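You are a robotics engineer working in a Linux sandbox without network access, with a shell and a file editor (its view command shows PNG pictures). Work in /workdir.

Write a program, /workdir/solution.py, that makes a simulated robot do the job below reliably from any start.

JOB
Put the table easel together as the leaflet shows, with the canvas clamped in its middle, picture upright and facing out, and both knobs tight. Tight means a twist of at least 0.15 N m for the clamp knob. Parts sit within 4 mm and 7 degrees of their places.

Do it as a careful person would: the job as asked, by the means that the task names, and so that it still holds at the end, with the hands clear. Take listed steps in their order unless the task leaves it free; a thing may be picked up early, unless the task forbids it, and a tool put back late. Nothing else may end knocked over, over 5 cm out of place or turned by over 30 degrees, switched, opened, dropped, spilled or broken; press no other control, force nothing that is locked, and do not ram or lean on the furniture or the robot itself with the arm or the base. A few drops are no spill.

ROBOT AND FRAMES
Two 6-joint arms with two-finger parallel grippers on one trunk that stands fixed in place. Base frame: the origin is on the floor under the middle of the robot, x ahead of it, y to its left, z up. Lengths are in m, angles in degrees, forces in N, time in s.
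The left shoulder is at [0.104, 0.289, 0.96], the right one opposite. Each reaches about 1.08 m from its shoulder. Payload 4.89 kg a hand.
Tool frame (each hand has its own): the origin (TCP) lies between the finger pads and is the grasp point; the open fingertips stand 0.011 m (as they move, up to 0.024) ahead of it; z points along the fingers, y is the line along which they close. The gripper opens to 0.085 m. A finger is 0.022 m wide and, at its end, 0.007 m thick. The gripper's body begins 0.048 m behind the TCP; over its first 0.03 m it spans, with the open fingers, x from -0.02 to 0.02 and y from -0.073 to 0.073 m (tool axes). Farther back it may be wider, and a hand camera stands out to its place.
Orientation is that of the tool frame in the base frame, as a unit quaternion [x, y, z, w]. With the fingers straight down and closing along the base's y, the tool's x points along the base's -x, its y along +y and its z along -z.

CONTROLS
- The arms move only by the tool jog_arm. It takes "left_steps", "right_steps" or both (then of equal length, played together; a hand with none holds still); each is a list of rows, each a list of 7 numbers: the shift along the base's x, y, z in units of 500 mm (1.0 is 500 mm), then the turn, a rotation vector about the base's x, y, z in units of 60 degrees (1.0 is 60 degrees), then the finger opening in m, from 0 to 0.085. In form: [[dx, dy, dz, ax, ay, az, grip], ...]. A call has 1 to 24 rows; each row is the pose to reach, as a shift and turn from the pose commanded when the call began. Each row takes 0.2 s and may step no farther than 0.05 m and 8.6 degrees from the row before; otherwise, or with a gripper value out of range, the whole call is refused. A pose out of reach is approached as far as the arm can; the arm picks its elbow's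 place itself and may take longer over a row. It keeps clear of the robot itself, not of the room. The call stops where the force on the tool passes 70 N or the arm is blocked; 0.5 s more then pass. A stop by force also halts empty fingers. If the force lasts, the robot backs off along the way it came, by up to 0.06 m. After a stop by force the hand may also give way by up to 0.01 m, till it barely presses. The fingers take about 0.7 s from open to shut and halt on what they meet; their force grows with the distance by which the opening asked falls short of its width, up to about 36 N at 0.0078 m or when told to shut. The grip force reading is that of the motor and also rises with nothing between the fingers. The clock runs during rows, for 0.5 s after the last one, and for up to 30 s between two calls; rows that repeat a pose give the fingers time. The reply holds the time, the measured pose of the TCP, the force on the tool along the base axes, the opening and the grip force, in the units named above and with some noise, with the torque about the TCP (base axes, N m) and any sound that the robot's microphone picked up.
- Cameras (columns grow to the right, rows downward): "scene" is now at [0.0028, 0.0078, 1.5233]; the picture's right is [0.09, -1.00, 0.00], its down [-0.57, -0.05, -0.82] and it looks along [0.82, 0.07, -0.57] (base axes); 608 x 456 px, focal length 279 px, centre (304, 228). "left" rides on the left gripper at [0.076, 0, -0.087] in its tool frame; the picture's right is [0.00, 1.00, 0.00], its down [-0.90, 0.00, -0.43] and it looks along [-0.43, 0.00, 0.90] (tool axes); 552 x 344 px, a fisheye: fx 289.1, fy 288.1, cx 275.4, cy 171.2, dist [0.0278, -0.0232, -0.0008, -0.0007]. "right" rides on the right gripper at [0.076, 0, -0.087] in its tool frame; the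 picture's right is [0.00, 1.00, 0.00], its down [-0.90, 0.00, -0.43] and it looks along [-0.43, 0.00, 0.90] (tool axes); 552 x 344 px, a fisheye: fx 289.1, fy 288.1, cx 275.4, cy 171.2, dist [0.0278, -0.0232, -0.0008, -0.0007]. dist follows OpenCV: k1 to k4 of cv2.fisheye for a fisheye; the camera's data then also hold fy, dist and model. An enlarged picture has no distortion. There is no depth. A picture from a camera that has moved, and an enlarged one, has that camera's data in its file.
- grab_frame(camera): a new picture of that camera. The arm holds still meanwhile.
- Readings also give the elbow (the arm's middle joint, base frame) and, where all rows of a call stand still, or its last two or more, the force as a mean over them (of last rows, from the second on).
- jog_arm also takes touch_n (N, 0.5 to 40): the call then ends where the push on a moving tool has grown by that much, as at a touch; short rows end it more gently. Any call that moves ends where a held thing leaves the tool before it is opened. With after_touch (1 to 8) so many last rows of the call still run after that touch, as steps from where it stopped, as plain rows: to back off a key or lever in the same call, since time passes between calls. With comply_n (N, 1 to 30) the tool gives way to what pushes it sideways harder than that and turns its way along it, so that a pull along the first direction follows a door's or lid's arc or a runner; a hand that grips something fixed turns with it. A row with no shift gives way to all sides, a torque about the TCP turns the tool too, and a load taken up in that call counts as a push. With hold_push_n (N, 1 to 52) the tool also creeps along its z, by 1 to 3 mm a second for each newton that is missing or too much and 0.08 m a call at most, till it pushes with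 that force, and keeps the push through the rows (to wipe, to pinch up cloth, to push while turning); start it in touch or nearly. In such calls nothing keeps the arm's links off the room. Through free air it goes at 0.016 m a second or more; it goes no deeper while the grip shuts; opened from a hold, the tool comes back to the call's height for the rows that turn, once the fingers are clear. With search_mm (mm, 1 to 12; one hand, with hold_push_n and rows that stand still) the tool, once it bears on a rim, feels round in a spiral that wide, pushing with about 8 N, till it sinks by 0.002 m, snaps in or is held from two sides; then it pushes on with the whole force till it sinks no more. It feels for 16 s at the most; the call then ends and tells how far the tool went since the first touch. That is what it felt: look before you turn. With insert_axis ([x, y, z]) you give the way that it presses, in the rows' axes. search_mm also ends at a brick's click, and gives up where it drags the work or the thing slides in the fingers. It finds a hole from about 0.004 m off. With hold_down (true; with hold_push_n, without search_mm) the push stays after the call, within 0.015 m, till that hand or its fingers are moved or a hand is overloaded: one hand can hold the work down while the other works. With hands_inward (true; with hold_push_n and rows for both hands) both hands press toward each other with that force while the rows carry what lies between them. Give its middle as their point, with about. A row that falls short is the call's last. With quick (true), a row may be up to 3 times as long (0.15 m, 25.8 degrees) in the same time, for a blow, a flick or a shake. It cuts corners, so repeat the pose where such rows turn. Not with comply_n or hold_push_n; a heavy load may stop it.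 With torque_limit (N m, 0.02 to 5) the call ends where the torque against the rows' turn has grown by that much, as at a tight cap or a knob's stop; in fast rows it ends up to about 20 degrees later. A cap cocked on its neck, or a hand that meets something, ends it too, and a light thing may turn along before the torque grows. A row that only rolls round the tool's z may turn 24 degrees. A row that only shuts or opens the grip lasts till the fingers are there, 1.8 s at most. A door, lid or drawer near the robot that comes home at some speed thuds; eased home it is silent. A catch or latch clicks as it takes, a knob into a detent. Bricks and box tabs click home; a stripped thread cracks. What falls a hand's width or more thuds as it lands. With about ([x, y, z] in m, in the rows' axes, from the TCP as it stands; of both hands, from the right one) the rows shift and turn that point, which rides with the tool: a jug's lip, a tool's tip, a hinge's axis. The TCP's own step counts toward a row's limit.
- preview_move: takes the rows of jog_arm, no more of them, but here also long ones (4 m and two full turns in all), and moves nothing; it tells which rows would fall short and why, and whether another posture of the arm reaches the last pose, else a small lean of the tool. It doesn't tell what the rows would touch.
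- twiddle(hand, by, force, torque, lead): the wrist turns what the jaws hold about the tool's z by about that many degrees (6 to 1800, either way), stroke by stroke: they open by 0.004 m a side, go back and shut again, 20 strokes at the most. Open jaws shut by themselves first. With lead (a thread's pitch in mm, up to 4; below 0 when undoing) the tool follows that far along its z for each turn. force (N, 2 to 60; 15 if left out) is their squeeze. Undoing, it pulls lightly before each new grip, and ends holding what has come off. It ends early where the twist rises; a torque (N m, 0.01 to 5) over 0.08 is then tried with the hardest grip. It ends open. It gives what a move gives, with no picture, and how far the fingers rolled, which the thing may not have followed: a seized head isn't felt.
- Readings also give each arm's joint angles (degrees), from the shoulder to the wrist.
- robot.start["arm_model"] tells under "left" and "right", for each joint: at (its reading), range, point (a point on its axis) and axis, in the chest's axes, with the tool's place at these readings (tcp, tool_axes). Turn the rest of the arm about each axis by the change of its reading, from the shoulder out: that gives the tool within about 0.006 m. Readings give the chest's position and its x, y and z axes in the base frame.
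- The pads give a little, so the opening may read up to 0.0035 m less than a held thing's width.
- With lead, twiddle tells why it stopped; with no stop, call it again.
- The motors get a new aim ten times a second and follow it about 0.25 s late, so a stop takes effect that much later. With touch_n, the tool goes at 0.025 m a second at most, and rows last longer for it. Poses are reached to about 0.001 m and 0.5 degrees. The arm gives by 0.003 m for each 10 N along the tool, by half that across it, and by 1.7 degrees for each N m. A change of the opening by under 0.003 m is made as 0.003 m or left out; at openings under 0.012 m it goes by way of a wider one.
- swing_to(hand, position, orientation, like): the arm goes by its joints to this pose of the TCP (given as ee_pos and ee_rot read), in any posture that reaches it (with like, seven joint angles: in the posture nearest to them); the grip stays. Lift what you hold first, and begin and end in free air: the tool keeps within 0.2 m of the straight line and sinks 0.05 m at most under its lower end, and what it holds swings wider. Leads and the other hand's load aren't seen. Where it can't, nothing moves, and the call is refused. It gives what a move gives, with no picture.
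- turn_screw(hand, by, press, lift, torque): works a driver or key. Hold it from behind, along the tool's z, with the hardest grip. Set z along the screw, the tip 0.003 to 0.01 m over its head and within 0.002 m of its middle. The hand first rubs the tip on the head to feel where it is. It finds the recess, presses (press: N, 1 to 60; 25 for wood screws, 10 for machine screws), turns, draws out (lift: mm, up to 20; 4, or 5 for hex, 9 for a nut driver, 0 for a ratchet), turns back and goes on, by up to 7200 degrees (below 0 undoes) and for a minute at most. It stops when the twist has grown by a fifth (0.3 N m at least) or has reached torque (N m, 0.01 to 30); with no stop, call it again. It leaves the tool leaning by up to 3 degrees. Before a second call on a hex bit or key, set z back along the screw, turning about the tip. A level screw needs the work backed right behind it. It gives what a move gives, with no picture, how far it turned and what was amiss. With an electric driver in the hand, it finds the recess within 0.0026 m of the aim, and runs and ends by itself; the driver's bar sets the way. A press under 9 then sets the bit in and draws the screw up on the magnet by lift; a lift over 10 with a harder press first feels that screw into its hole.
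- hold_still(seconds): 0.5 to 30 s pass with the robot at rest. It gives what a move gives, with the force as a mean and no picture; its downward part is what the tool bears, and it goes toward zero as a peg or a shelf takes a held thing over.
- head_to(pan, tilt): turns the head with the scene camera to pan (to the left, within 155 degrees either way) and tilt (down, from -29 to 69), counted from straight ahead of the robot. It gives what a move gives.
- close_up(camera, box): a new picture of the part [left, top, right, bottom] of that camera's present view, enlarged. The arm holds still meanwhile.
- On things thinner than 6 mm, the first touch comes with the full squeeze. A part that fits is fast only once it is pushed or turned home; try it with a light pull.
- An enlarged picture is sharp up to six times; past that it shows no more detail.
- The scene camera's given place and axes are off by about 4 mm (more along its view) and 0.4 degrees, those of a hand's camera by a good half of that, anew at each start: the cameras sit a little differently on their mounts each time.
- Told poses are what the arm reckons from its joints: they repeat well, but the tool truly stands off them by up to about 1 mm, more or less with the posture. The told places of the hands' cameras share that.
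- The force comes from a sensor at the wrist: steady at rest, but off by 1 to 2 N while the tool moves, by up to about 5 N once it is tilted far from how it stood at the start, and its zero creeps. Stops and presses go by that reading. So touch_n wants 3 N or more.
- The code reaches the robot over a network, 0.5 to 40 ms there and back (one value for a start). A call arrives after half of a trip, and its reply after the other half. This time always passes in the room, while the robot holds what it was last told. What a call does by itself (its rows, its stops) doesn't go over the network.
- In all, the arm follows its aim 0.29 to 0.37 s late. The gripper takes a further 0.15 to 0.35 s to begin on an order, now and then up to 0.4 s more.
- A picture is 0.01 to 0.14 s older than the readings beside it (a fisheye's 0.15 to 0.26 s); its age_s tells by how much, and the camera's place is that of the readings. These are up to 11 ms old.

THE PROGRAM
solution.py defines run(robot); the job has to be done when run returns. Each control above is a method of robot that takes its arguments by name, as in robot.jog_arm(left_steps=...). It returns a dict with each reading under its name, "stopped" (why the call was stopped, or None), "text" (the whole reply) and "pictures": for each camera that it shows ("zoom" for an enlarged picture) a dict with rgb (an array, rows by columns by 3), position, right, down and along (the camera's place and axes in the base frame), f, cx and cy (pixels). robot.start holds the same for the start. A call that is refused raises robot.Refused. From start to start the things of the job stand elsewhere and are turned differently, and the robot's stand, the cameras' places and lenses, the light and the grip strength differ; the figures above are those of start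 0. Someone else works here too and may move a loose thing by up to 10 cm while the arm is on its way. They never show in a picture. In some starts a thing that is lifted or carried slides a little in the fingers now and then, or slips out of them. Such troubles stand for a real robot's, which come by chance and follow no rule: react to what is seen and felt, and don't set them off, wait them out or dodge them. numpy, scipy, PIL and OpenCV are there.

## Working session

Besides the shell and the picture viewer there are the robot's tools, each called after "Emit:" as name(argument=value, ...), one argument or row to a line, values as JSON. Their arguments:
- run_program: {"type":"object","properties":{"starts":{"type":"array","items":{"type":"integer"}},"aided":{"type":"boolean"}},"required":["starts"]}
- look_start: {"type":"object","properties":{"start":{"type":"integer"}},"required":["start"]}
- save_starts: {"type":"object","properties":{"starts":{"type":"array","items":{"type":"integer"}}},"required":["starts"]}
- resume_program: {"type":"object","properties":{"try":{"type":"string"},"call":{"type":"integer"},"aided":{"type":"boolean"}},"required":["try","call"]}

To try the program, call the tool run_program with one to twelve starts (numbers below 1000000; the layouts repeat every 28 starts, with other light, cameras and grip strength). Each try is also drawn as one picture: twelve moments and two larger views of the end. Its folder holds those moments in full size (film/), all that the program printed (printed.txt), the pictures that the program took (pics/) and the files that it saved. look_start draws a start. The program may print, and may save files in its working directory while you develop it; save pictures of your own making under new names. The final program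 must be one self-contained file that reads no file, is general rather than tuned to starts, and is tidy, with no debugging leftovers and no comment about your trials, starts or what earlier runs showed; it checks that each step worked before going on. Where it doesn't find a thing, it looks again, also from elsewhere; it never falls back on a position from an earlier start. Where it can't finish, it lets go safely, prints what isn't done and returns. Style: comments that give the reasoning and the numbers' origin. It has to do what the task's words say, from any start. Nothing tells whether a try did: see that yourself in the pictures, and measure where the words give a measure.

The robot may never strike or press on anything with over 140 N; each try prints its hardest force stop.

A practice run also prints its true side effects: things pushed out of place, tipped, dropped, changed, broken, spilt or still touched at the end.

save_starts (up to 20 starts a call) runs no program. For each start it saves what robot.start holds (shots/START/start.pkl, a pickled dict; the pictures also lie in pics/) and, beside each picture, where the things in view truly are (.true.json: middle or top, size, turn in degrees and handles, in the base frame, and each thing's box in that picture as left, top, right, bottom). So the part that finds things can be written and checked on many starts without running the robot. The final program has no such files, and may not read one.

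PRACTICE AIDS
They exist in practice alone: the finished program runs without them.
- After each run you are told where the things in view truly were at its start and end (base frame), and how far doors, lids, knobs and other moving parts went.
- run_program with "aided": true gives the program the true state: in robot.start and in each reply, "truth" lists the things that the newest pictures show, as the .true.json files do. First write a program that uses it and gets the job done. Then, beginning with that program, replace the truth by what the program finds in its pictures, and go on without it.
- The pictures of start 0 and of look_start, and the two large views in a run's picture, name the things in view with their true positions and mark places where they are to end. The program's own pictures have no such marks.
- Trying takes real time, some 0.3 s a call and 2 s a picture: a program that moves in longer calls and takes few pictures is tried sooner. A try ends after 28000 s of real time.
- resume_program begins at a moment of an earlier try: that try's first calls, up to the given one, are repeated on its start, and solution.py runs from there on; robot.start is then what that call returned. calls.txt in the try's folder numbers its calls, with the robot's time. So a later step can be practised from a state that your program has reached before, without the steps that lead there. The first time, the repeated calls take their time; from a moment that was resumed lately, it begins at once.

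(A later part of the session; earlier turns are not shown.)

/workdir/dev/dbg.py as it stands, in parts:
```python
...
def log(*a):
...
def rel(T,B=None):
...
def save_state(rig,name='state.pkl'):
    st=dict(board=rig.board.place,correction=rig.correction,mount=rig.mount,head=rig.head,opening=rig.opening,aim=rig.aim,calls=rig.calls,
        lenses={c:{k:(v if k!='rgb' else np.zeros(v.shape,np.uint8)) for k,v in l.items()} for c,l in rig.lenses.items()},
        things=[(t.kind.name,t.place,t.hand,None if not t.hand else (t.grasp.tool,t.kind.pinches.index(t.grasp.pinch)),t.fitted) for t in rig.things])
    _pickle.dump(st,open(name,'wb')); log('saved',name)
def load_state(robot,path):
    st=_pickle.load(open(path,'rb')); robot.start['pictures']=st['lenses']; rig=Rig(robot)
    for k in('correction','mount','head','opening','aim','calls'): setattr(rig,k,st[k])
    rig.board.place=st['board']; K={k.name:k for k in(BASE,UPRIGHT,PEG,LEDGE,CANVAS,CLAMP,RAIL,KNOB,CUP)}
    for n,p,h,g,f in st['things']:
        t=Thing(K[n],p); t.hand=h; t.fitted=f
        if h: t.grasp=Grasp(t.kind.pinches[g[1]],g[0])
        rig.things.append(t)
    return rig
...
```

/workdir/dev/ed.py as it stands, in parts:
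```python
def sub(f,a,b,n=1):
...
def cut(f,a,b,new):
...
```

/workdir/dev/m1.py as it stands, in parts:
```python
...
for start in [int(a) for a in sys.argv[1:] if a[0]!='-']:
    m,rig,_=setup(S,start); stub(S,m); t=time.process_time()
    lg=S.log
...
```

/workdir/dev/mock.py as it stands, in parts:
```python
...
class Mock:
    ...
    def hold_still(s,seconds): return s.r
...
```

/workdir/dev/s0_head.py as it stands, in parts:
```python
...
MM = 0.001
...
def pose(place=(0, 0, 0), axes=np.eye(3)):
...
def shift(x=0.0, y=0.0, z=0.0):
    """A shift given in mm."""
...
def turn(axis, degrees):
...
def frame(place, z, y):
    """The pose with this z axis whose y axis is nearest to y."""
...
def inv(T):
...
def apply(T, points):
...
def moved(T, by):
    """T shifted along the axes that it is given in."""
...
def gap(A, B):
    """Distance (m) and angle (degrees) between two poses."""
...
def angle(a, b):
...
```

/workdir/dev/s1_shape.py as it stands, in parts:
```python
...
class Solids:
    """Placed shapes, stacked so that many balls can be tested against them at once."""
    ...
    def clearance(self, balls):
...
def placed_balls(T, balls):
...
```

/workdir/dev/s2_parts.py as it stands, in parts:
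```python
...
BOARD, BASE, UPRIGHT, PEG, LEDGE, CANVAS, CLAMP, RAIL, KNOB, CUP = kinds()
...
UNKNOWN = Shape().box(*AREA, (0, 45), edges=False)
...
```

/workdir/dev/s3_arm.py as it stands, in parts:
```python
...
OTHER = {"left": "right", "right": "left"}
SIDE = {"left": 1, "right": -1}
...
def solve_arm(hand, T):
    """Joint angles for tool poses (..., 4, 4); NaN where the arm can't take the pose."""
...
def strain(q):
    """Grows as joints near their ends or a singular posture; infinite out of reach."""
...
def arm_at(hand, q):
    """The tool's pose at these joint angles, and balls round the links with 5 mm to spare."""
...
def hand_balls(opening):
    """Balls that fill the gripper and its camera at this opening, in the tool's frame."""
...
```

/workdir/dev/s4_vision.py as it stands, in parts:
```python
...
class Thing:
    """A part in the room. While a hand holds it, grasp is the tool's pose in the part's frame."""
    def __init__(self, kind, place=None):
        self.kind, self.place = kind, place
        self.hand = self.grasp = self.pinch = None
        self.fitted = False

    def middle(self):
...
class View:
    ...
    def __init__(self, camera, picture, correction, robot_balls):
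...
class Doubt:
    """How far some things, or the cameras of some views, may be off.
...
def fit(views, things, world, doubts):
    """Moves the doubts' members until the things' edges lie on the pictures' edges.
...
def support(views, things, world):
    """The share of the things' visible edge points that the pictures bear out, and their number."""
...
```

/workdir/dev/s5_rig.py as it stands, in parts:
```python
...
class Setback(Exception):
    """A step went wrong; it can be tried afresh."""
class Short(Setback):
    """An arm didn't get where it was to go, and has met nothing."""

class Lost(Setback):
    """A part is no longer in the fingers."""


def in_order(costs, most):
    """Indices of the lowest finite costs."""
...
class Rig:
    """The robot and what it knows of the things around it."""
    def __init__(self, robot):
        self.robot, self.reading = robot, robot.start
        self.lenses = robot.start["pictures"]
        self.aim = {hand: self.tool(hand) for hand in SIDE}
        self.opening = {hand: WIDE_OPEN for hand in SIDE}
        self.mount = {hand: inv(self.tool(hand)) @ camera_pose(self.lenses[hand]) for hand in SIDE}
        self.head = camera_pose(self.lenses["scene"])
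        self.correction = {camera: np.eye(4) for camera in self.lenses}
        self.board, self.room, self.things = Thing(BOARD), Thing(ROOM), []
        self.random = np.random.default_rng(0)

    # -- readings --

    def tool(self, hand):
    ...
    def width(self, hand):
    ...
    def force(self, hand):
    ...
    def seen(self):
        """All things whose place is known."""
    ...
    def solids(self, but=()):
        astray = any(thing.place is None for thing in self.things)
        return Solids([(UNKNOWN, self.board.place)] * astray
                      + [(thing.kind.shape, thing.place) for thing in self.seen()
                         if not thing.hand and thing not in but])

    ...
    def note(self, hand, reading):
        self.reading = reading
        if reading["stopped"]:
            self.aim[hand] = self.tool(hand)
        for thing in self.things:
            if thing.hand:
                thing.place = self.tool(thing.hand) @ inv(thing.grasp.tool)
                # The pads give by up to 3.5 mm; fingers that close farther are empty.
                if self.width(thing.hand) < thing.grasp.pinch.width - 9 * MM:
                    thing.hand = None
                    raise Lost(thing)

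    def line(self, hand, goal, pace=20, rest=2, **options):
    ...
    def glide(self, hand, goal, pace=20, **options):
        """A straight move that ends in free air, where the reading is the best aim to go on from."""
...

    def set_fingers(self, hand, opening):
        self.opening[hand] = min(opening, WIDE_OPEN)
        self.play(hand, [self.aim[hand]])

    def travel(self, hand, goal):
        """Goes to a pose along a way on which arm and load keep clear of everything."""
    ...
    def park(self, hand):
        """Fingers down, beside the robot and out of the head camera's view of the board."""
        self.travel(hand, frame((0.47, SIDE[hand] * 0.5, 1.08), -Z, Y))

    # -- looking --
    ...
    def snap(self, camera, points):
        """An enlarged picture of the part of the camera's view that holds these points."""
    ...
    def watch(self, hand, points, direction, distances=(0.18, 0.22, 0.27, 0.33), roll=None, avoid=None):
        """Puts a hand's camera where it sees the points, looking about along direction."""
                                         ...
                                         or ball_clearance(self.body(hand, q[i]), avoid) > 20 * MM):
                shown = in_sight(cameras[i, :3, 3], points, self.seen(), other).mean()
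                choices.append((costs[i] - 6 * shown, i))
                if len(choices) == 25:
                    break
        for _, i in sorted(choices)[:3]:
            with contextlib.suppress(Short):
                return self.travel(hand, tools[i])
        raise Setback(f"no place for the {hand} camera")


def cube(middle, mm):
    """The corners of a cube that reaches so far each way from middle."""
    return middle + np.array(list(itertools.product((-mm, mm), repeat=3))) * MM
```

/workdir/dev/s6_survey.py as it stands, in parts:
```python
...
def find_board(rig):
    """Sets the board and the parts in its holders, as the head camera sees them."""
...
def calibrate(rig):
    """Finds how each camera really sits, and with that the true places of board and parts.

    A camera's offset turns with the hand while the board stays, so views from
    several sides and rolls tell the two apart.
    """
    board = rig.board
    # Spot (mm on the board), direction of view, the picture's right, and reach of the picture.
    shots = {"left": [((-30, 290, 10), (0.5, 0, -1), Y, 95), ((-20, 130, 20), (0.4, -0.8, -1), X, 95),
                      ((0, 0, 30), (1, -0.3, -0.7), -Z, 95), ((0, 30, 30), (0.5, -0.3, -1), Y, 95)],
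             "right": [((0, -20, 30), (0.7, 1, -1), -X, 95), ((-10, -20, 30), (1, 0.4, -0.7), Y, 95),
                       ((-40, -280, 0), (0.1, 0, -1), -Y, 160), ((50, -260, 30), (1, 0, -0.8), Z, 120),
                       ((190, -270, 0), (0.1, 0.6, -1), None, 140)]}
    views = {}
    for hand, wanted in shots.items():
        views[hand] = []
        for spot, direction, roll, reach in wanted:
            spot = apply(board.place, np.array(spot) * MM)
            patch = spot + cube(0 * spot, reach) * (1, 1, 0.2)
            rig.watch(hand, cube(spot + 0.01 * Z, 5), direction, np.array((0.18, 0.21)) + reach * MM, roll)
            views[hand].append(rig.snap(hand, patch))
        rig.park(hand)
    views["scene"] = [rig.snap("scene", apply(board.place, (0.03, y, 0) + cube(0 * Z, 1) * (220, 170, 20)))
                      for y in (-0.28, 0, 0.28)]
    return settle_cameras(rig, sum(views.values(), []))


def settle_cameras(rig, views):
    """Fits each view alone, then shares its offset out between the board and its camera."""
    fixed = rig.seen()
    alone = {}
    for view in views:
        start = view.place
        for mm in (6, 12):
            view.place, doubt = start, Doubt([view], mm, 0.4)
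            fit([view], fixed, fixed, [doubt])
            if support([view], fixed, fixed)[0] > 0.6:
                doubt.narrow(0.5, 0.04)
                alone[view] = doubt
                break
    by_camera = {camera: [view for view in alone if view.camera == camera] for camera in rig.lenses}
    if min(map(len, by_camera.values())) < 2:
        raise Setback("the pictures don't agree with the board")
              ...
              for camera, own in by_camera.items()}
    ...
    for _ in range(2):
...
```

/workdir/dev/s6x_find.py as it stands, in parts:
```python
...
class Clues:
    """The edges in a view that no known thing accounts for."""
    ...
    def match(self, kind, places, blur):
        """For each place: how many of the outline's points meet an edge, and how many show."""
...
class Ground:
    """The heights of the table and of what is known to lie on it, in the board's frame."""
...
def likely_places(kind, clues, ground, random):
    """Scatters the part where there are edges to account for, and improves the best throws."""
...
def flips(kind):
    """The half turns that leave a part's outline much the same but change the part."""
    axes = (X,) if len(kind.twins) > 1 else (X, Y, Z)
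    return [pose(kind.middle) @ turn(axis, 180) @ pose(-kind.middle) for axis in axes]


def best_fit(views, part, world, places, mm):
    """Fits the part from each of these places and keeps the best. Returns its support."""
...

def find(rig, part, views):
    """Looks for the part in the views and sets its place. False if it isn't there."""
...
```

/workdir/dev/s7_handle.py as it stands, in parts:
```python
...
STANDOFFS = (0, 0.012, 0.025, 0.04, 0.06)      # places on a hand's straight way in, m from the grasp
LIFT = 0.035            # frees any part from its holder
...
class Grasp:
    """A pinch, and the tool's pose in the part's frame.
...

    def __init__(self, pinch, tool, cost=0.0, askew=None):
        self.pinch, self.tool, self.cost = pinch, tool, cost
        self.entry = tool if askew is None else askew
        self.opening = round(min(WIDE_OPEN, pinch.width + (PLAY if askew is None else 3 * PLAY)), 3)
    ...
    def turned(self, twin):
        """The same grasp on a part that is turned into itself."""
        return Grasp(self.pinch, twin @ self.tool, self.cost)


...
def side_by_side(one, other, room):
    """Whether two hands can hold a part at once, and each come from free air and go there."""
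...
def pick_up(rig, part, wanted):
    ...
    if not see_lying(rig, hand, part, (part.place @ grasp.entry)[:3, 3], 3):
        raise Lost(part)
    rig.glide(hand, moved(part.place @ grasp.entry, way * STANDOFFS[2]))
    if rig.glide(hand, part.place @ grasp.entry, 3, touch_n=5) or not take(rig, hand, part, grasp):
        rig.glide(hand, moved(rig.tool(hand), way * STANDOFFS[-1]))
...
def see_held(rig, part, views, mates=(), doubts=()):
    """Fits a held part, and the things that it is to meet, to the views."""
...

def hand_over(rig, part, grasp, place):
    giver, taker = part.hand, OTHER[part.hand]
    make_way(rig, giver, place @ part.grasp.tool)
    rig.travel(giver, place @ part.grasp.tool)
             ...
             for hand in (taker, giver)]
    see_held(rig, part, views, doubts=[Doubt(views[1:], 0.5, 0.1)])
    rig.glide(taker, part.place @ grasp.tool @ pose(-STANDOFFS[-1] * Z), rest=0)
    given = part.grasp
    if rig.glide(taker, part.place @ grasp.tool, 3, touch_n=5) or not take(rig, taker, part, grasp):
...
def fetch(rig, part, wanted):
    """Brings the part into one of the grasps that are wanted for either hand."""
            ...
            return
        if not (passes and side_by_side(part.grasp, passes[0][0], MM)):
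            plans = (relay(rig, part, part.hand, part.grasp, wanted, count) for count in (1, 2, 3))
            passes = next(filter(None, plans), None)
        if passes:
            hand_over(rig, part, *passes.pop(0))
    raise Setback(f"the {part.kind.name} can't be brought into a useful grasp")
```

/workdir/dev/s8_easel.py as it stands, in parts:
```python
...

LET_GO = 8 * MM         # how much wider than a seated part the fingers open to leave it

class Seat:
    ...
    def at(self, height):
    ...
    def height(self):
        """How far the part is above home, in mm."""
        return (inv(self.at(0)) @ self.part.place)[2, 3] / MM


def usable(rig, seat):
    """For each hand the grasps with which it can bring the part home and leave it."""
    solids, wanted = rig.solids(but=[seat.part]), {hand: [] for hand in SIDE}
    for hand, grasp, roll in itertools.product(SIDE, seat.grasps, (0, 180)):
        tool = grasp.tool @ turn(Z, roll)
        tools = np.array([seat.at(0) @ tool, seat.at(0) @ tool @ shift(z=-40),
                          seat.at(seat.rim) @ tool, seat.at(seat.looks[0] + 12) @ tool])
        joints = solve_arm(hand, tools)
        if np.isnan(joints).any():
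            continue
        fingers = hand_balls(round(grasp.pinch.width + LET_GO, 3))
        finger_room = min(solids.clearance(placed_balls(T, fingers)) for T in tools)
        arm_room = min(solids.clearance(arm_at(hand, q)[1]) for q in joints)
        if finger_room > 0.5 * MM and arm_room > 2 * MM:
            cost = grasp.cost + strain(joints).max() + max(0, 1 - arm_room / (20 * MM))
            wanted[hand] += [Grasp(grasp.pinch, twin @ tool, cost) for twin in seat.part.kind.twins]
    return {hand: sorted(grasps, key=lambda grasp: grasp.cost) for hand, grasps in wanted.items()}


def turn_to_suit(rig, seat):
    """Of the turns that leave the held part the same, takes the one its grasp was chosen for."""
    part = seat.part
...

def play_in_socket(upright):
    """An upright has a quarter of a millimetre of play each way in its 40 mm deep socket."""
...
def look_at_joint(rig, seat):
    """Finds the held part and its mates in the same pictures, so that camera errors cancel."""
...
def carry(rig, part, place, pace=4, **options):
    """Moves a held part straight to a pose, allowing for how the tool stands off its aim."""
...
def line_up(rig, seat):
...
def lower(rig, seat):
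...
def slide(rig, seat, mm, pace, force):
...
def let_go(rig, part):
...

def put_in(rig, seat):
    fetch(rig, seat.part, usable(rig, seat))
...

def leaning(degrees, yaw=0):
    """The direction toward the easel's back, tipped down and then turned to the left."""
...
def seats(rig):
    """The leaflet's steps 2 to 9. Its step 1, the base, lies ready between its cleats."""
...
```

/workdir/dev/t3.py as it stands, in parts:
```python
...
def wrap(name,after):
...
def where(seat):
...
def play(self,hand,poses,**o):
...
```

```bash
cd /workdir/dev; cat ed.py build.py pr.sh; cat > /tmp/e.py <<'EOF'
from ed import *
sub('s4_vision.py','''        self.hand = self.grasp = self.pinch = None
        self.fitted = False
''','''        self.hand = self.grasp = None
        self.rested = place                 # where it last lay
''')
sub('s5_rig.py','''        self.random = np.random.default_rng(0)

    # -- readings''','''        self.searching = True               # while so, a part may lie anywhere on the table
        self.random = np.random.default_rng(0)

    # -- readings''')
sub('s5_rig.py','''        astray = any(thing.place is None for thing in self.things)
        return Solids([(UNKNOWN, self.board.place)] * astray
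''','''        return Solids([(UNKNOWN, self.board.place)] * self.searching
''')
sub('s5_rig.py','''                    raise Lost(thing)
''','''                    raise Setback(f"the {thing.kind.name} slipped out of the fingers")
''')
sub('s5_rig.py','''class Lost(Setback):
    """A part is no longer in the fingers."""


''','')
sub('s5_rig.py','''    def set_fingers(self''','''    def rest(self, seconds):
        self.note(None, self.robot.hold_still(seconds=seconds))

    def set_fingers(self''')
sub('s5_rig.py','''        if reading["stopped"]:
            self.aim[hand] = self.tool(hand)
''','''        if hand and reading["stopped"]:
            self.aim[hand] = self.tool(hand)
''')
sub('s5_rig.py','''        raise Setback(f"no place for the {hand} camera")
''','''        raise Short(f"no place for the {hand} camera")

    def look_over(self, hand, spot, reach, direction, roll=None):
        """A hand's picture of what lies within so many mm of a spot on the table."""
        self.watch(hand, cube(spot + 0.01 * Z, 5), direction, np.array((0.18, 0.21)) + reach * MM, roll)
        return self.snap(hand, cube(spot, (reach, reach, 25)))
''')
sub('s5_rig.py','''    """The corners of a cube that reaches so far each way from middle."""
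    return middle + np.array(list(itertools.product((-mm, mm), repeat=3))) * MM
''','''    """The corners of a box that reaches so far each way from middle."""
    return middle + np.array(list(itertools.product((-1, 1), repeat=3))) * mm * MM
''')
cut('s6_survey.py','''    views = {}
    for hand, wanted''','''def settle_cameras''','''    views = []
    for hand, wanted in shots.items():
        views += [rig.look_over(hand, apply(board.place, np.array(spot) * MM), reach, direction, roll)
                  for spot, direction, roll, reach in wanted]
        rig.park(hand)
    views += [rig.snap("scene", cube(apply(board.place, (0.03, y, 0)), (220, 170, 20)))
              for y in (0.28, 0, -0.28)]
    return settle_cameras(rig, views)


''')
cut('s6x_find.py','def find(rig',None,'''def spot_in(rig, kind, views):
    """Where the views show a part of this kind that isn't known yet, or None."""
    part, world = Thing(kind), rig.seen()
    clues = [Clues(view, world) for view in views]
    places = []
    for place in likely_places(kind, clues, Ground(rig.board.place, world), rig.random):
        if all(np.abs(apply(place, kind.middle) - apply(other, kind.middle)).max() > 6 * MM
               or angle(place[:3, 2], other[:3, 2]) > 20 for other in places):
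            places.append(place)
    share = best_fit(views, part, [*world, part], places[:3], 2)
    met, shown = np.sum([clue.match(kind, part.place[None], MM) for clue in clues], axis=0)[:, 0]
    return part.place if share > 0.4 and met > 0.3 * shown + 3 else None


def look_round(rig, spot, reach, bearing=0):
    """Pictures of a spot from two sides, by the hand that is nearer to it."""
    hand = "left" if apply(inv(rig.board.place), spot)[1] > -0.1 else "right"
    rig.park(OTHER[hand])
    views = []
    for side in (1, -1):
        with contextlib.suppress(Short):
            direction = apply(turn(Z, bearing), (0.3, 0.55 * side, -1))
            views.append(rig.look_over(hand, spot, reach, direction))
    return views


def confirm(rig, part, guess, known_side_up):
    """Sets the part's place if close views bear the guess out, and tells whether they do."""
    kind = part.kind
    views = look_round(rig, apply(guess, kind.middle), kind.size.max() / 2 / MM + 20)
    part.place = guess
    for mm in (2, 8):
        share = best_fit(views, part, rig.seen(), [guess], mm)
        if not known_side_up or gap(part.place, guess)[1] > 20:
            share = best_fit(views, part, rig.seen(), [part.place @ flip for flip in flips(kind)], 2)
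        if share > 0.6:
            part.rested = part.place
            return True
    part.place = None
    return False


def locate(rig, part, guess=None, views=()):
    """Finds a part: at the guess or in the given views, else on a tour of the table."""
    part.place, rig.searching = None, True
    found = guess is not None and confirm(rig, part, guess, True)
    # Without a guess the tour begins on the board's free right half.
    start = apply(rig.board.place, (0.16, -0.26, 0)) if guess is None else apply(guess, part.kind.middle)
    start[2] = rig.board.place[2, 3]
    stops = apply(rig.board.place, list(itertools.product((-0.06, 0.16), (-0.36, -0.12, 0.1, 0.32), (0,))))
    stops = [start, *sorted(stops, key=lambda stop: np.linalg.norm(stop - start))]
    tour = (look_round(rig, stop, 150, bearing) + [rig.snap("scene", cube(stop, (150, 150, 25)))]
            for bearing in (0, 70) for stop in stops)
    for views in () if found else itertools.chain([views] if views else [], tour):
        guess = spot_in(rig, part.kind, views)
        if guess is not None and confirm(rig, part, guess, False):
            break
    rig.searching = False
''')
sub('s6x_find.py','''    """The half turns that leave a part's outline much the same but change the part."""
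    axes = (X,) if len(kind.twins) > 1 else (X, Y, Z)
    return [pose(kind.middle) @ turn(axis, 180) @ pose(-kind.middle) for axis in axes]
''','''    """No turn, and the half turns that leave a part's outline much the same but change the part."""
    axes = (X,) if len(kind.twins) > 1 else (X, Y, Z)
    return [np.eye(4), *(pose(kind.middle) @ turn(axis, 180) @ pose(-kind.middle) for axis in axes)]
''')
sub('s5_rig.py','''        self.travel(hand, frame((0.47, SIDE[hand] * 0.5, 1.08), -Z, Y))
''','''        goal = frame((0.47, SIDE[hand] * 0.5, 1.08), -Z, Y)
        if gap(self.tool(hand), goal)[0] > 5 * MM:
            self.travel(hand, goal)
''')
sub('s7_handle.py','''    def __init__(self, pinch, tool, cost=0.0, askew=None):
        self.pinch, self.tool, self.cost = pinch, tool, cost
''','''    def __init__(self, pinch, tool, cost=0.0, askew=None, twin=np.eye(4)):
        self.pinch, self.tool, self.cost, self.twin = pinch, tool, cost, twin
''')
sub('s7_handle.py','''        return Grasp(self.pinch, twin @ self.tool, self.cost)
''','''        return Grasp(self.pinch, twin @ self.tool, self.cost, twin=twin)
''')
sub('s7_handle.py','''        raise Lost(part)
    rig.glide(hand, moved(part.place @ grasp.entry, way * STANDOFFS[2]))
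''','''        raise Setback(f"the {part.kind.name} isn't where it was")
    part.rested = part.place
    rig.glide(hand, moved(part.place @ grasp.entry, way * STANDOFFS[2]))
''')
sub('s7_handle.py','''        raise Lost(part)
    rig.glide(hand, moved(rig.tool(hand), LIFT * Z), 5)
''','''        raise Setback(f"the {hand} hand didn't get the {part.kind.name}")
    if rig.glide(hand, moved(rig.tool(hand), LIFT * Z), 5):
        raise Setback(f"the lift of the {part.kind.name} was stopped")
''')
sub('s7_handle.py','''    rig.glide(taker, part.place @ grasp.tool @ pose(-STANDOFFS[-1] * Z), rest=0)
''','''    if not side_by_side(part.grasp, grasp, 0):
        return
    rig.glide(taker, part.place @ grasp.tool @ pose(-STANDOFFS[-1] * Z), rest=0)
''')
sub('s7_handle.py','''    see_held(rig, part, views, doubts=[Doubt(views[1:], 0.5, 0.1)])
''','''    if see_held(rig, part, views, doubts=[Doubt(views[1:], 0.5, 0.1)]) < 0.5:
        raise Setback(f"the {part.kind.name} isn't seen in the fingers")
''')
sub('s7_handle.py','''def hand_over(rig, part, grasp, place):
''','''def hand_over(rig, part, grasp, place):
    """Passes the part to the other hand, unless it has slid so that the hands would meet."""
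''')
sub('s7_handle.py','''        if not (passes and side_by_side(part.grasp, passes[0][0], MM)):
''','''        giver = part.hand
        if not (passes and side_by_side(part.grasp, passes[0][0], MM)):
''')
sub('s7_handle.py','''            hand_over(rig, part, *passes.pop(0))
''','''            hand_over(rig, part, *passes[0])
            passes = passes[1:] if part.hand != giver else []
''')
sub('s8_easel.py','''            wanted[hand] += [Grasp(grasp.pinch, twin @ tool, cost) for twin in seat.part.kind.twins]
''','''            wanted[hand] += map(Grasp(grasp.pinch, tool, cost).turned, seat.part.kind.twins)
''')
cut('s8_easel.py','def turn_to_suit','def play_in_socket','''def turn_to_suit(rig, part, wanted):
    """Of the turns that leave the held part the same, takes the one its grasp was chosen for."""
    best = min(wanted, key=lambda grasp: gap(grasp.tool, part.grasp.tool)[1] + 5 * grasp.cost)
    part.grasp = part.grasp.turned(inv(best.twin))
    part.place = rig.tool(part.hand) @ inv(part.grasp.tool)


''')
sub('s8_easel.py','''    turn_to_suit(rig, seat)
''','')
cut('s8_easel.py','def put_in','def leaning','''def take_stock(rig, seat):
    """After a setback: backs the part out if it is still held, and else finds out where it is."""
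    part = seat.part
    with contextlib.suppress(Setback):
        rig.rest(1.5)                       # fingers that have lost their part need time to shut
    if part.hand:
        if seat.is_over() and seat.height() < seat.looks[0]:
            slide(rig, seat, seat.height() - seat.looks[0], 3, 8)
        return
    if part.place is not None:
        part.place = seat.place() if seat.is_over() and seat.height() < seat.rim else part.rested
    for hand in SIDE:
        rig.park(hand)
    locate(rig, part, part.place)
    if part.place is None:
        raise Setback(f"the {part.kind.name} wasn't found")


def bring(rig, seat):
    """Brings the part from wherever it is to just over its seat."""
    wanted = usable(rig, seat)
    fetch(rig, seat.part, wanted)
    turn_to_suit(rig, seat.part, wanted[seat.part.hand])
    line_up(rig, seat)


def put_in(rig, seat):
    """Does one step of the leaflet, afresh after each setback."""
    part = seat.part
    for attempt in range(ATTEMPTS):
        try:
            if attempt or part.place is None:
                take_stock(rig, seat)
            if part.hand or not seat.is_home():
                seat.fill(rig)
            return
        except Setback as setback:
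            print(f"Setback: {setback}.")
    raise Setback(f"the {part.kind.name} couldn't be put in")


''')
sub('s8_easel.py','''        return (inv(self.at(0)) @ self.part.place)[2, 3] / MM
''','''        return (inv(self.at(0)) @ self.part.place)[2, 3] / MM

    def is_over(self):
        """Whether the part is on or near its way in."""
        return gap(self.part.place, self.at(self.height()))[0] < 15 * MM and self.height() > -8

    def is_home(self):
        """Whether the part is well within the 4 mm and 7 degrees that the job allows."""
        off = min((inv(self.place()) @ self.part.place @ twin for twin in self.part.kind.twins),
                  key=lambda off: gap(off, np.eye(4))[1])
        middle = self.part.kind.middle
        degrees = angle(off[:3, 2], Z) if self.part.kind.round else gap(off, np.eye(4))[1]
        return np.linalg.norm(apply(off, middle) - middle) < 3 * MM and degrees < 5

    def fill(self, rig):
        bring(rig, self)
        lower(rig, self)
        hand = self.part.hand
        let_go(rig, self.part)
        look_at_seat(rig, self, hand)
        if not self.is_home():
            raise Setback(f"the {self.part.kind.name} didn't stay in its place")
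''')
sub('s8_easel.py','''def take_stock(''','''def look_at_seat(rig, seat, hand):
    """Finds how a part sits once the hand has left it."""
    part = seat.part
    part.place = seat.place()
    points = np.vstack([cube(spot, 30) for spot in apply(part.place, [*seat.spots, part.kind.middle])])
    views = [rig.snap(camera, points) for camera in (OTHER[hand], hand, "scene")]
    doubts = [Doubt(views[:1], 0.5, 0.1), Doubt(views[1:2], 0.5, 0.1), Doubt(views[2:], 0.5, 0.05),
              *(play_in_socket(mate) for mate in seat.mates if mate.kind is UPRIGHT),
              play_in_socket(part) if part.kind is UPRIGHT else Doubt([part], 1.5, 1)]
    fit(views, [part, *seat.mates], rig.seen(), doubts)
    if support(views, [part], rig.seen())[0] < 0.5:
        raise Setback(f"the {part.kind.name} isn't seen in its place")


def take_stock(''')
sub('s8_easel.py','''LET_GO = 8 * MM ''','''ATTEMPTS = 7            # at one step
LET_GO = 8 * MM ''')
for f in ('dbg.py',):
    s=open(f).read().replace('t.fitted) for','0) for').replace('t.fitted=f','pass').replace("rig=Rig(robot)\n","rig=Rig(robot); rig.searching=False\n"); open(f,'w').write(s)
EOF
python3 /tmp/e.py; grep -n "Lost\|fitted" *.py | grep -v "^s4_vision.py:2"
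```

```text
def sub(f,a,b,n=1):
    s=open(f).read(); assert a in s,(f,a); open(f,'w').write(s.replace(a,b,n))
def cut(f,a,b,new):
    s=open(f).read(); i=s.index(a); j=s.index(b,i) if b else len(s); open(f,'w').write(s[:i]+new+s[j:])
import sys,glob
parts=sorted(glob.glob('/workdir/dev/s[0-9]*_*.py'))+['/workdir/dev/'+f for f in sys.argv[1:]]
open('/workdir/solution.py','w').write(''.join(open(p).read() for p in parts))
#!/bin/bash
# print a run's log: pr.sh RUNPREFIX [width]
for d in /workdir/runs/$1*; do echo $d
sed 's/np.float64//g; s/  */ /g; s/\[ /[/g; s/stopped in row/row/; s/: the force on the tool changed by as much as was asked.*/ touch/' $d/log.txt | cut -c1-${2:-200}; done
dbg.py:51:        things=[(t.kind.name,t.place,t.hand,None if not t.hand else (t.grasp.tool,t.kind.pinches.index(t.grasp.pinch)),t.fitted) for t in rig.things])
dbg.py:58:        t=Thing(K[n],p); t.hand=h; t.fitted=f
dbg.py:65:        things=[(t.kind.name,t.place,t.hand,None if not t.hand else (t.grasp.tool,t.kind.pinches.index(t.grasp.pinch)),t.fitted) for t in rig.things],
dbg.py:74:        t=Thing(K[n],p); t.hand=h; t.fitted=f
m1.py:16:            if i<first: seat.part.place=seat.place(); seat.part.fitted=True; continue
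s4_vision.py:11:        self.fitted = False
s5_rig.py:13:class Lost(Setback):
s5_rig.py:110:                    raise Lost(thing)
s7_handle.py:229:        raise Lost(part)
s7_handle.py:233:        raise Lost(part)
s8_easel.py:146:    seat.part.place, seat.part.fitted = seat.place(), TrueTraceback (most recent call last):
  File "/tmp/e.py", line 1, in <module>
    from ed import *
ModuleNotFoundError: No module named 'ed'
```

```bash
cd /workdir/dev; PYTHONPATH=. python3 /tmp/e.py; grep -n "Lost\|fitted" *.py | cut -c1-150; cat > t5.py <<'EOF'
wrap('spot_in',lambda r,t,rig,kind,views:log('spot_in',kind.name,len(views),None if r is None else rel(r),f'{t:.0f}s'))
wrap('best_fit',lambda r,t,views,part,w,places,mm:log('   best_fit',part.kind.name,len(views),len(places),mm,round(r,2),rel(part.place)))
wrap('confirm',lambda r,t,rig,part,*a:log('confirm',part.kind.name,r))
wrap('look_at_seat',lambda r,t,rig,seat,h:log('seat',rel(seat.part.place,seat.place()),seat.is_home()))
_print=print
def print(*a,**k):
    if TOFILE: log(*a)
    _print(*a,**k)
EOF
cat > t4.py <<'EOF'
def ft(rig,hand,R):
    return f"F{rig.force(hand)@R} T{np.round(np.array(rig.reading[hand+'_ft_torque'])@R,3).tolist()} w{rig.reading[hand+'_grip_width']}"
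def yaw_range(rig,hand,axis,tool,opening):
    solids=rig.solids(but=[t for t in rig.things if t.kind is KNOB and t.place is not None and gap(t.place,axis)[0]<0.04])
    ok={}
    for a in range(-120,121,5):
        Ts=np.array([axis@turn(Z,a)@shift(z=h)@tool for h in (0,15,25)]); q=solve_arm(hand,Ts)
        ok[a]=(not np.isnan(q).any()) and strain(q).max()<1.0 and solids.clearance(placed_balls(Ts[0],hand_balls(opening)))>0.5*MM and solids.clearance(arm_at(hand,q[0])[1])>10*MM
    return [a for a in ok if ok[a]]
def start_up(robot):
    rig=Rig(robot); find_board(rig); views=calibrate(rig)
    views=[v for v in views if v.camera=='right'][-3:]+[views[-1]]
    for kind in (CLAMP,CUP,KNOB,KNOB):
        rig.things.append(Thing(kind)); locate(rig,rig.things[-1],views=views)
    for hand in SIDE: rig.park(hand)
    return rig
def run(robot):
    t=_time.time(); rig=start_up(robot); save_state(rig)
    for i,seat in enumerate(seats(rig)):
        if seat.part.kind is KNOB: break
        if seat.part.kind in (UPRIGHT,RAIL): put_in(rig,seat); save_state(rig,f'state{i}.pkl')
    part=seat.part
    for g in seat.grasps:
        for roll in (0,180): log('range',roll,yaw_range(rig,'left',seat.at(0),g.tool@turn(Z,roll),0.036))
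    g=seat.grasps[0]; rng=yaw_range(rig,'left',seat.at(0),g.tool,0.036); lo,hi=rng[0],rng[-1]
    for hi in range(hi,lo,-5):
        seat.grasps=[g.turned(turn(Z,hi))]
        w=usable(rig, seat); w['right']=[]; w['left']=[x for x in w['left'] if x.tool[2,0]<0]
        if w['left']: break
    for attempt in range(4):
        try:
            if attempt: take_stock(rig,seat)
            fetch(rig, part, w); turn_to_suit(rig,part,w['left']); line_up(rig, seat); break
        except Setback as e: log('setback',e)
    save_state(rig,f'over{i}.pkl')
    hand=part.hand; R=seat.at(0)[:3,:3]
    carry(rig,part,seat.at(17),2)
    for k in range(3): rig.reading=rig.robot.hold_still(seconds=1); log('rest',ft(rig,hand,R))
    for k in range(3): rig.play(hand,[rig.aim[hand]]*4); log('rows',ft(rig,hand,R))
    for k in range(9):
        if slide(rig,seat,2,0.5,3): break
    look_at_joint(rig,seat)
    axis=seat.at(0)
    def spin(deg,dz=0,pace=8,**o):
        n=int(np.ceil(abs(deg)/pace)); A=rig.aim[hand]
        return rig.play(hand,[axis@turn(Z,deg*k/n)@shift(z=dz*k/n)@inv(axis)@A for k in [*range(1,n+1),n,n,n]],**o)
    def peek():
        pts=cube(apply(axis,(0,0,0.012)),30); views=[rig.snap(c,pts) for c in (OTHER[hand],hand)]
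        fit(views,[part,*seat.mates],rig.seen(),[Doubt(views[:1],1,.1),Doubt(views[1:],1,.1),Doubt([part],(1,1,2),(1,1,.01),part.place)])
        log('peek',rel(part.place,axis),[np.round(support([v],[part],rig.seen()),2) for v in views])
    span=hi-lo
    for k in range(4):
        spin(-span/4,-span/4/360,4); log('spin',where(seat))
    look_at_joint(rig,seat)
    part.hand=None; rig.set_fingers(hand,0.036); log('open',ft(rig,hand,R)); peek()
    tight=False
    for s in range(70):
        h=max(0,(inv(axis)@part.place)[2,3]/MM)
        now=np.degrees(np.arctan2(*(inv(axis)@rig.aim[hand])[1::-1,2]))
        rig.play(hand,[axis@turn(Z,a)@shift(z=h)@g.tool for a in [*np.linspace(now,hi,int(abs(hi-now)/8)+2)[1:],hi,hi]])
        a=ft(rig,hand,R); rig.set_fingers(hand,0); b=ft(rig,hand,R)
        if rig.width(hand)<0.02: log('empty'); break
        st=spin(-span,-span/360,8 if s%2 else 5,torque_limit=0.15); log('stroke',s,a,'|',b,'|',ft(rig,hand,R),rel(rig.tool(hand)@inv(g.tool),axis))
        if st and h<1.5: tight=True; break
        rig.set_fingers(hand,0.036)
        if s<4 or s%3==0 or h<2.5: peek()
    if tight:
        for k in range(14):
            rig.reading=rig.robot.hold_still(seconds=1); log('tight',k,ft(rig,hand,R),rel(rig.tool(hand)@inv(g.tool),axis))
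            spin(-2,0,1)
    rig.set_fingers(hand,0.036); log('open',ft(rig,hand,R)); peek()
    log(rig.spent,_time.time()-t,_time.process_time())
EOF
python3 build.py dbg.py t3.py t5.py t4.py; cat q6.py; sed -i 's/m,rig,_=setup(S,start); stub(S,m);/m,rig,_=setup(S,start); stub(S,m); rig.searching=False;/' m1.py; python3 m1.py 0 2>&1 | tail -20
```

```text
m1.py:16:            if i<first: seat.part.place=seat.place(); seat.part.fitted=True; continue
s4_vision.py:2:# Seeing: the edges of the known shapes are fitted to enlarged pictures
from mock import *
S=load(); S.SAVE=False
m,rig0,_=setup(S,18); stub(S,m)
st=pickle.load(open('/workdir/runs/015_start18/state7.pkl','rb'))
for hand in S.SIDE: rig0.glide(hand, S.frame((0.47, S.SIDE[hand] * 0.5, 1.08), -S.Z, S.Y), 42)
m.start={**m.start,**m.r}
ls=S.load_state
def load_state(robot,path):
    rig=ls(robot,path); rig.aim={h:rig.tool(h) for h in S.SIDE}; m.rig=rig; return rig
S.load_state=load_state
S.run(m)
[310s c153] slow ledge 32.574711300000004
[468s c237] slow clamp 29.080166754999993
[682s c344] OK 0 cpu 108
```

Emit:
run_program(
  starts=[0,15,1],
)

```text
start 0: the program ran to its end; ended at 522 s after 237 calls; force stops 0; side effects: none; picture: runs/017_start0/film.png
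truly, at the start (base frame, m): easel upright middle [0.785, 0.406, 0.757], turned -90.0 degrees; ledge peg middle [0.665, 0.251, 0.768], turned -90.0 degrees; easel upright middle [0.785, 0.346, 0.757], turned -90.0 degrees; ledge peg middle [0.665, 0.151, 0.768], turned -90.0 degrees; easel ledge middle [0.755, 0.477, 0.753], turned 0.0 degrees; painted canvas middle [0.895, -0.079, 0.807], turned -90.0 degrees; canvas clamp middle [0.754, -0.134, 0.753], turned -106.0 degrees; easel top rail middle [0.755, 0.566, 0.748], turned 0.0 degrees; rinsing cup middle [0.737, 0.008, 0.763], turned -155.0 degrees; clamp knob middle [0.637, -0.103, 0.75], turned 14.0 degrees; manikin hand middle [0.755, -0.284, 0.764], turned -90.0 degrees
truly, at the end (base frame, m): easel upright middle [0.855, 0.257, 0.916], turned -89.0 degrees; ledge peg middle [0.665, 0.251, 0.768], turned -90.0 degrees; easel upright middle [0.857, 0.148, 0.916], turned -89.0 degrees; ledge peg middle [0.665, 0.151, 0.768], turned -90.0 degrees; easel ledge middle [0.755, 0.477, 0.753], turned 0.0 degrees; painted canvas middle [0.895, -0.079, 0.807], turned -90.0 degrees; canvas clamp middle [0.754, -0.134, 0.753], turned -106.0 degrees; easel top rail middle [0.881, 0.204, 1.044], turned -89.0 degrees; rinsing cup middle [0.737, 0.008, 0.763], turned -155.0 degrees; clamp knob middle [0.984, 0.1, 0.738], turned -64.0 degrees; easel base middle [0.82, 0.202, 0.776], turned -89.0 degrees; easel parts board middle [0.785, 0.201, 0.75], turned -90.0 degrees; manikin hips middle [0.855, -0.274, 0.777], turned -90.0 degrees; easel leaflet middle [1.052, 0.421, 0.863], turned -90.0 degrees; manikin hand middle [0.755, -0.284, 0.764], turned -90.0 degrees; manikin thigh middle [0.855, -0.351, 0.788],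 turned -90.0 degrees

start 15: the program ran to its end; ended at 538 s after 251 calls; force stops 0; side effects: none; picture: runs/017_start15/film.png
truly, at the start (base frame, m): easel upright middle [0.785, 0.356, 0.757], turned -90.0 degrees; ledge peg middle [0.665, 0.201, 0.768], turned -90.0 degrees; easel upright middle [0.785, 0.296, 0.757], turned -90.0 degrees; ledge peg middle [0.665, 0.101, 0.768], turned -90.0 degrees; easel ledge middle [0.755, 0.427, 0.753], turned 0.0 degrees; painted canvas middle [0.895, -0.129, 0.807], turned -90.0 degrees; canvas clamp middle [0.747, -0.153, 0.75], turned 94.0 degrees; easel top rail middle [0.755, 0.516, 0.748], turned 0.0 degrees; rinsing cup middle [0.661, -0.228, 0.763], turned 127.0 degrees; clamp knob middle [0.663, -0.161, 0.75], turned 142.0 degrees; clamp knob middle [0.958, -0.08, 0.743], turned 50.0 degrees; manikin hand middle [0.755, -0.334, 0.764], turned -90.0 degrees; manikin waist middle [0.673, -0.429, 0.751], turned -90.0 degrees; manikin forearm middle [0.755, -0.399, 0.77], turned -90.0 degrees; manikin hips middle [0.855, -0.324, 0.777], turned -90.0 degrees; easel parts board middle [0.785, 0.151, 0.75], turned -90.0 degrees
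truly, at the end (base frame, m): easel upright middle [0.858, 0.201, 0.918], turned -68.0 degrees; ledge peg middle [0.665, 0.201, 0.768], turned -90.0 degrees; easel upright middle [0.9, 0.099, 0.921], turned -68.0 degrees; ledge peg middle [0.665, 0.101, 0.768], turned -90.0 degrees; easel ledge middle [0.748, 0.404, 0.753], turned -12.0 degrees; painted canvas middle [0.895, -0.129, 0.807], turned -90.0 degrees; canvas clamp middle [0.747, -0.153, 0.75], turned 94.0 degrees; easel top rail middle [0.898, 0.164, 1.048], turned -68.0 degrees; rinsing cup middle [0.661, -0.228, 0.763], turned 127.0 degrees; clamp knob middle [0.71, -0.034, 0.755], turned 132.0 degrees; clamp knob middle [0.958, -0.08, 0.743], turned 50.0 degrees; easel base middle [0.849, 0.133, 0.78], turned -68.0 degrees; easel parts board middle [0.785, 0.151, 0.75], turned -90.0 degrees; manikin waist middle [0.673, -0.429, 0.751], turned -90.0 degrees; easel leaflet middle [1.056, 0.353, 0.863], turned -91.0 degrees; manikin upper arm middle [0.755, -0.464, 0.776], turned -90.0 degrees
truly, parts that move: dryer switch slides from 0 (shut) to 13 (open) mm: 0 at the start, 0 to 0 on the way, 0 at the end
Setback: the left hand didn't get the top rail.

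start 1: the program ran to its end; ended at 469 s after 218 calls; force stops 0; side effects: none; picture: runs/017_start1/film.png
truly, at the start (base frame, m): easel upright middle [0.835, 0.356, 0.757], turned -90.0 degrees; ledge peg middle [0.715, 0.201, 0.768], turned -90.0 degrees; easel upright middle [0.835, 0.296, 0.757], turned -90.0 degrees; ledge peg middle [0.715, 0.101, 0.768], turned -90.0 degrees; easel ledge middle [0.805, 0.427, 0.753], turned 0.0 degrees; painted canvas middle [0.945, -0.129, 0.807], turned -90.0 degrees; canvas clamp middle [0.812, -0.073, 0.75], turned -106.0 degrees; easel top rail middle [0.805, 0.516, 0.748], turned 0.0 degrees; clamp knob middle [0.682, -0.003, 0.75], turned -21.0 degrees; clamp knob middle [0.713, -0.23, 0.75], turned -108.0 degrees; manikin hand middle [0.805, -0.334, 0.764], turned -90.0 degrees; manikin forearm middle [0.805, -0.399, 0.77], turned -90.0 degrees; manikin waist middle [0.723, -0.429, 0.751], turned -90.0 degrees; manikin hips middle [0.905, -0.324, 0.777], turned -90.0 degrees; manikin thigh middle [0.905, -0.401, 0.788], turned -90.0 degrees; manikin upper arm middle [0.805, -0.464, 0.776], turned -90.0 degrees
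truly, at the end (base frame, m): easel upright middle [0.907, 0.207, 0.916], turned -89.0 degrees; ledge peg middle [0.715, 0.201, 0.768], turned -90.0 degrees; easel upright middle [0.908, 0.098, 0.916], turned -89.0 degrees; ledge peg middle [0.715, 0.101, 0.768], turned -90.0 degrees; easel ledge middle [0.805, 0.427, 0.753], turned 0.0 degrees; painted canvas middle [0.945, -0.129, 0.807], turned -90.0 degrees; canvas clamp middle [0.812, -0.073, 0.75], turned -106.0 degrees; easel top rail middle [0.933, 0.154, 1.044], turned -89.0 degrees; rinsing cup middle [1.022, -0.138, 0.751], turned -142.0 degrees; clamp knob middle [1.184, 0.095, 0.738], turned -170.0 degrees; clamp knob middle [0.713, -0.23, 0.75], turned -108.0 degrees; easel base middle [0.872, 0.152, 0.776], turned -89.0 degrees; easel parts board middle [0.835, 0.151, 0.75], turned -90.0 degrees; easel leaflet middle [1.111, 0.362, 0.863], turned -89.0 degrees; manikin hips middle [0.905, -0.324, 0.777], turned -90.0 degrees; manikin hand middle [0.805, -0.334, 0.764], turned -90.0 degrees
```

```bash
cd /workdir/dev; ./pr.sh 017_start0 190 | awk '/usable knob/{k=1} k||/spot_in|confirm|best_fit|seat |Setback/'
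```

```text
[56s c30] best_fit clamp 4 3 2 0.91 [-23.37 -337.14 7.28] r[0. -0.6 -15.6]
[56s c30] spot_in clamp 4 [-23.37 -337.14 7.28] r[0. -0.6 -15.6] 9s
[86s c34] best_fit clamp 2 1 2 0.83 [-22.58 -337.24 7.61] r[-0.17 -0.58 -15.68]
[86s c34] best_fit clamp 2 4 2 0.83 [-22.57 -337.23 7.6 ] r[-0.18 -0.59 -15.68]
[86s c34] confirm clamp True
[86s c34] best_fit cup 4 3 2 0.73 [-47.89 -193. 0.32] r[-1.11 -0.14 175.37]
[86s c34] spot_in cup 4 [-47.89 -193. 0.32] r[-1.11 -0.14 175.37] 7s
[101s c38] best_fit cup 2 1 2 0.8 [-47.72 -193.12 0.84] r[0.08 -0.01 175.37]
[101s c38] best_fit cup 2 2 2 0.8 [-47.65 -193.12 42.7 ] r[-7.26 -179.68 0.09]
[101s c38] confirm cup True
[101s c38] best_fit knob 4 3 2 0.75 [-147.67 -303.82 0.45] r[0.23 -2.36 32.75]
[101s c38] spot_in knob 4 [-147.67 -303.82 0.45] r[0.23 -2.36 32.75] 6s
[116s c42] best_fit knob 2 1 2 0.82 [-147.97 -304. 0.87] r[0.18 0.38 32.74]
[116s c42] best_fit knob 2 2 2 0.82 [-147.99 -304. 0.87] r[0.21 0.44 32.74]
[116s c42] confirm knob True
[116s c42] best_fit knob 4 3 2 0.65 [184.16 -274.14 -8.77] r[9.31 -23.16 71.55]
[116s c42] spot_in knob 4 [184.16 -274.14 -8.77] r[9.31 -23.16 71.55] 6s
[149s c53] best_fit knob 2 1 2 0.52 [184.3 -272.89 -9.51] r[6.87 -30.84 69.95]
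[149s c53] best_fit knob 2 2 2 0.53 [184.65 -272.77 -9.39] r[6.41 -32.14 69.63]
[149s c53] best_fit knob 2 1 8 0.54 [181.53 -274.32 -5.68] r[11.52 -27.45 71.19]
[149s c53] best_fit knob 2 2 2 0.54 [181.47 -274.27 -5.5 ] r[12.33 -27.89 71.24]
[149s c53] confirm knob False
[162s c61] best_fit knob 3 1 2 0.71 [181.59 -273.41 4.12] r[-112.21 140.56 1.07]
[162s c61] spot_in knob 3 [181.59 -273.41 4.12] r[-112.21 140.56 1.07] 5s
[193s c73] best_fit knob 2 1 2 0.73 [181.77 -273.12 4.78] r[-111.71 139.9 -0.92]
[193s c73] best_fit knob 2 2 2 0.74 [181.76 -273.12 4.79] r[-111.74 139.94 -0.96]
[193s c73] confirm knob True
[248s c100] seat [0.03 0.06 0.46] r[-0.04 0.47 0.52] True
[328s c134] seat [-0.16 0.08 0.43] r[-0.04 0.47 0.81] True
[441s c191] seat [2. 0.27 0.37] r[-0.03 -0.53 -0.35] True
[441s c191] == usable knob {'left': [], 'right': [0.08]} 0.0s
[441s c191] == usable knob {'left': [0.91, 0.91], 'right': [0.08]} 0.0s
[441s c191] pick ('left', 0.028, '[-14.2 6.62 17.2 ] r[21.34 96.27 -18.55]', array([0., 0., 1.]), 'skew', 0, 'passes', 0) 0.0s
[453s c195] see_lying True [-149.29 -304.97 0.4 ] r[-0.07 -0.8 32.46]
[459s c198] take True left 0.0275 35.7 [-0.06 -0. 0.45] r[-0. 0.02 -0. ]
[468s c201] setback the left arm fell short
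[473s c204] carry [-0.52 -0.42 23.57] r[-0.23 0.04 0.17] F[0.08 0.4 0.73] T[-0.14 0.08 0. ]
[480s c208] see_held 0.76 [(0.77, 74.0), (0.76, 185.0), (0.0, 0.0)] grasp [-12.26 -12.59 17.01] r[-42.23 90.52 37.2 ]
[480s c208] joint [-1.97 -3.44 23.95] r[-0.02 -0.39 0.32] F[0.1 0.29 0.53] T[-0.09 0.1 0. ] ['[0.11 -55.34 -40.13] r[-1.02 1.18 0.72]']
[482s c209] carry [0.45 -0.19 23.56] r[-0.05 0.1 -0.21] F[0.02 -0.11 0.41] T[-0.11 0.07 0.02]
[482s c209] saved over8.pkl
[484s c210] carry [-0.33 0.31 17.31] r[-0.12 0.02 0.26] F[0.26 -0.02 1.27] T[-0.16 0.16 0.07]
[485s c211] rest F[-0.1 -0.11 0.49] T[-0.079, 0.09, 0.047] w0.0275
[487s c212] rest F[-0.24 -0.21 0.66] T[-0.097, 0.101, 0.033] w0.0275
[488s c213] rest F[0.41 -0.31 0.48] T[-0.061, 0.089, 0.111] w0.0275
[490s c214] rows F[0.2 0.09 0.55] T[-0.099, 0.09, 0.043] w0.0275
[491s c215] rows F[0.33 -0.31 0.37] T[-0.062, 0.079, 0.111] w0.0275
[493s c216] rows F[0.19 -0.31 0.54] T[-0.089, 0.089, 0.096] w0.0275
[495s c217] slide [0.08 0.34 15.25] r[-0.12 0.02 0.26] F[-0.21 -0.01 0.57] T[-0.1 0.07 0.01]
[497s c218] slide [-0.7 0.1 13.87] r[-0.12 0.02 0.41] F[-0.14 0.45 3.34] T[-0.14 0.11 -0.02]
[497s c219] STOP jog_arm row 6 (left hand) touch
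[498s c219] slide [-0.88 0.01 13.97] r[-0.01 -0.03 0.31] F[0.07 0.36 2.26] T[-0.11 0.06 -0.02]
[498s c222] see_held 0.76 [(0.88, 42.0), (0.73, 158.0), (0.0, 0.0)] grasp [-11.08 -12.92 16.91] r[-42.12 90.16 37.13]
[498s c222] joint [-1.69 1.28 13.76] r[-0.35 0.43 0.3 ] F[0.07 0.37 2.26] T[-0.11 0.06 -0.02] ['[0.32 -55.38 -39.93] r[-0.84 1.05 0.79]']
[502s c223] spin [-0.83 2.04 13.84] r[-0.21 0.2 -28.29] F[-0.59 -1.6 0.28] T[-0. 0.06 0.18]
[505s c224] spin [-0.09 1.65 13.84] r[-0.04 0.51 -57.06] F[-1.49 -2.01 2.24] T[-0.04 -0.08 0.25]
[508s c225] spin [1.12 1.71 13.94] r[-0.01 0.17 -85.91] F[-2.31 -3.5 2.16] T[-0.09 -0.1 0.42]
[511s c226] spin [1.82 1.39 14.07] r[0.07 0.26 -114.84] F[-2.3 -3.42 3.69] T[-0.12 -0.06 0.33]
[511s c229] see_held 0.67 [(0.68, 129.0), (0.66, 94.0), (0.75, 8.0)] grasp [-11.39 -13.46 17.74] r[-42.18 91.08 37.25]
[511s c229] joint [4.37 -0.98 13.8 ] r[-0.77 -0.01 -114.79] F[-2.27 -3.44 3.69] T[-0.11 -0.06 0.33] ['[0.34 -55.51 -40.26] r[-1.17 0.63 0.77]']
[511s c230] SOUND heard thud
[514s c230] NOTE heard: thud
[514s c230] open F[-2.02 -1.86 -0.73] T[-0.088, -0.095, 0.338] w0.0364
[514s c232] peek [0.51 0.47 12.07] r[-0.84 -0.41 -114.82] [array([0.17, 133. ]), array([0.3, 100. ])]
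[520s c234] empty
[522s c235] open F[0.4 0.39 0.08] T[-0.038, 0.06, 0.044] w0.036
[522s c237] peek [2.89 -1.33 12.26] r[-0.68 -0.59 -114.82] [array([0.28, 40. ]), array([0.19, 156. ])]
[522s c237] {'head_to': 1.1984033584594727, 'hold_still': 16.484550952911377, 'grab_frame': 1.118476152420044, 'close_up': 115.61734056472778, 'jog_arm': 934.3723349571228} 1186.717968225479
```

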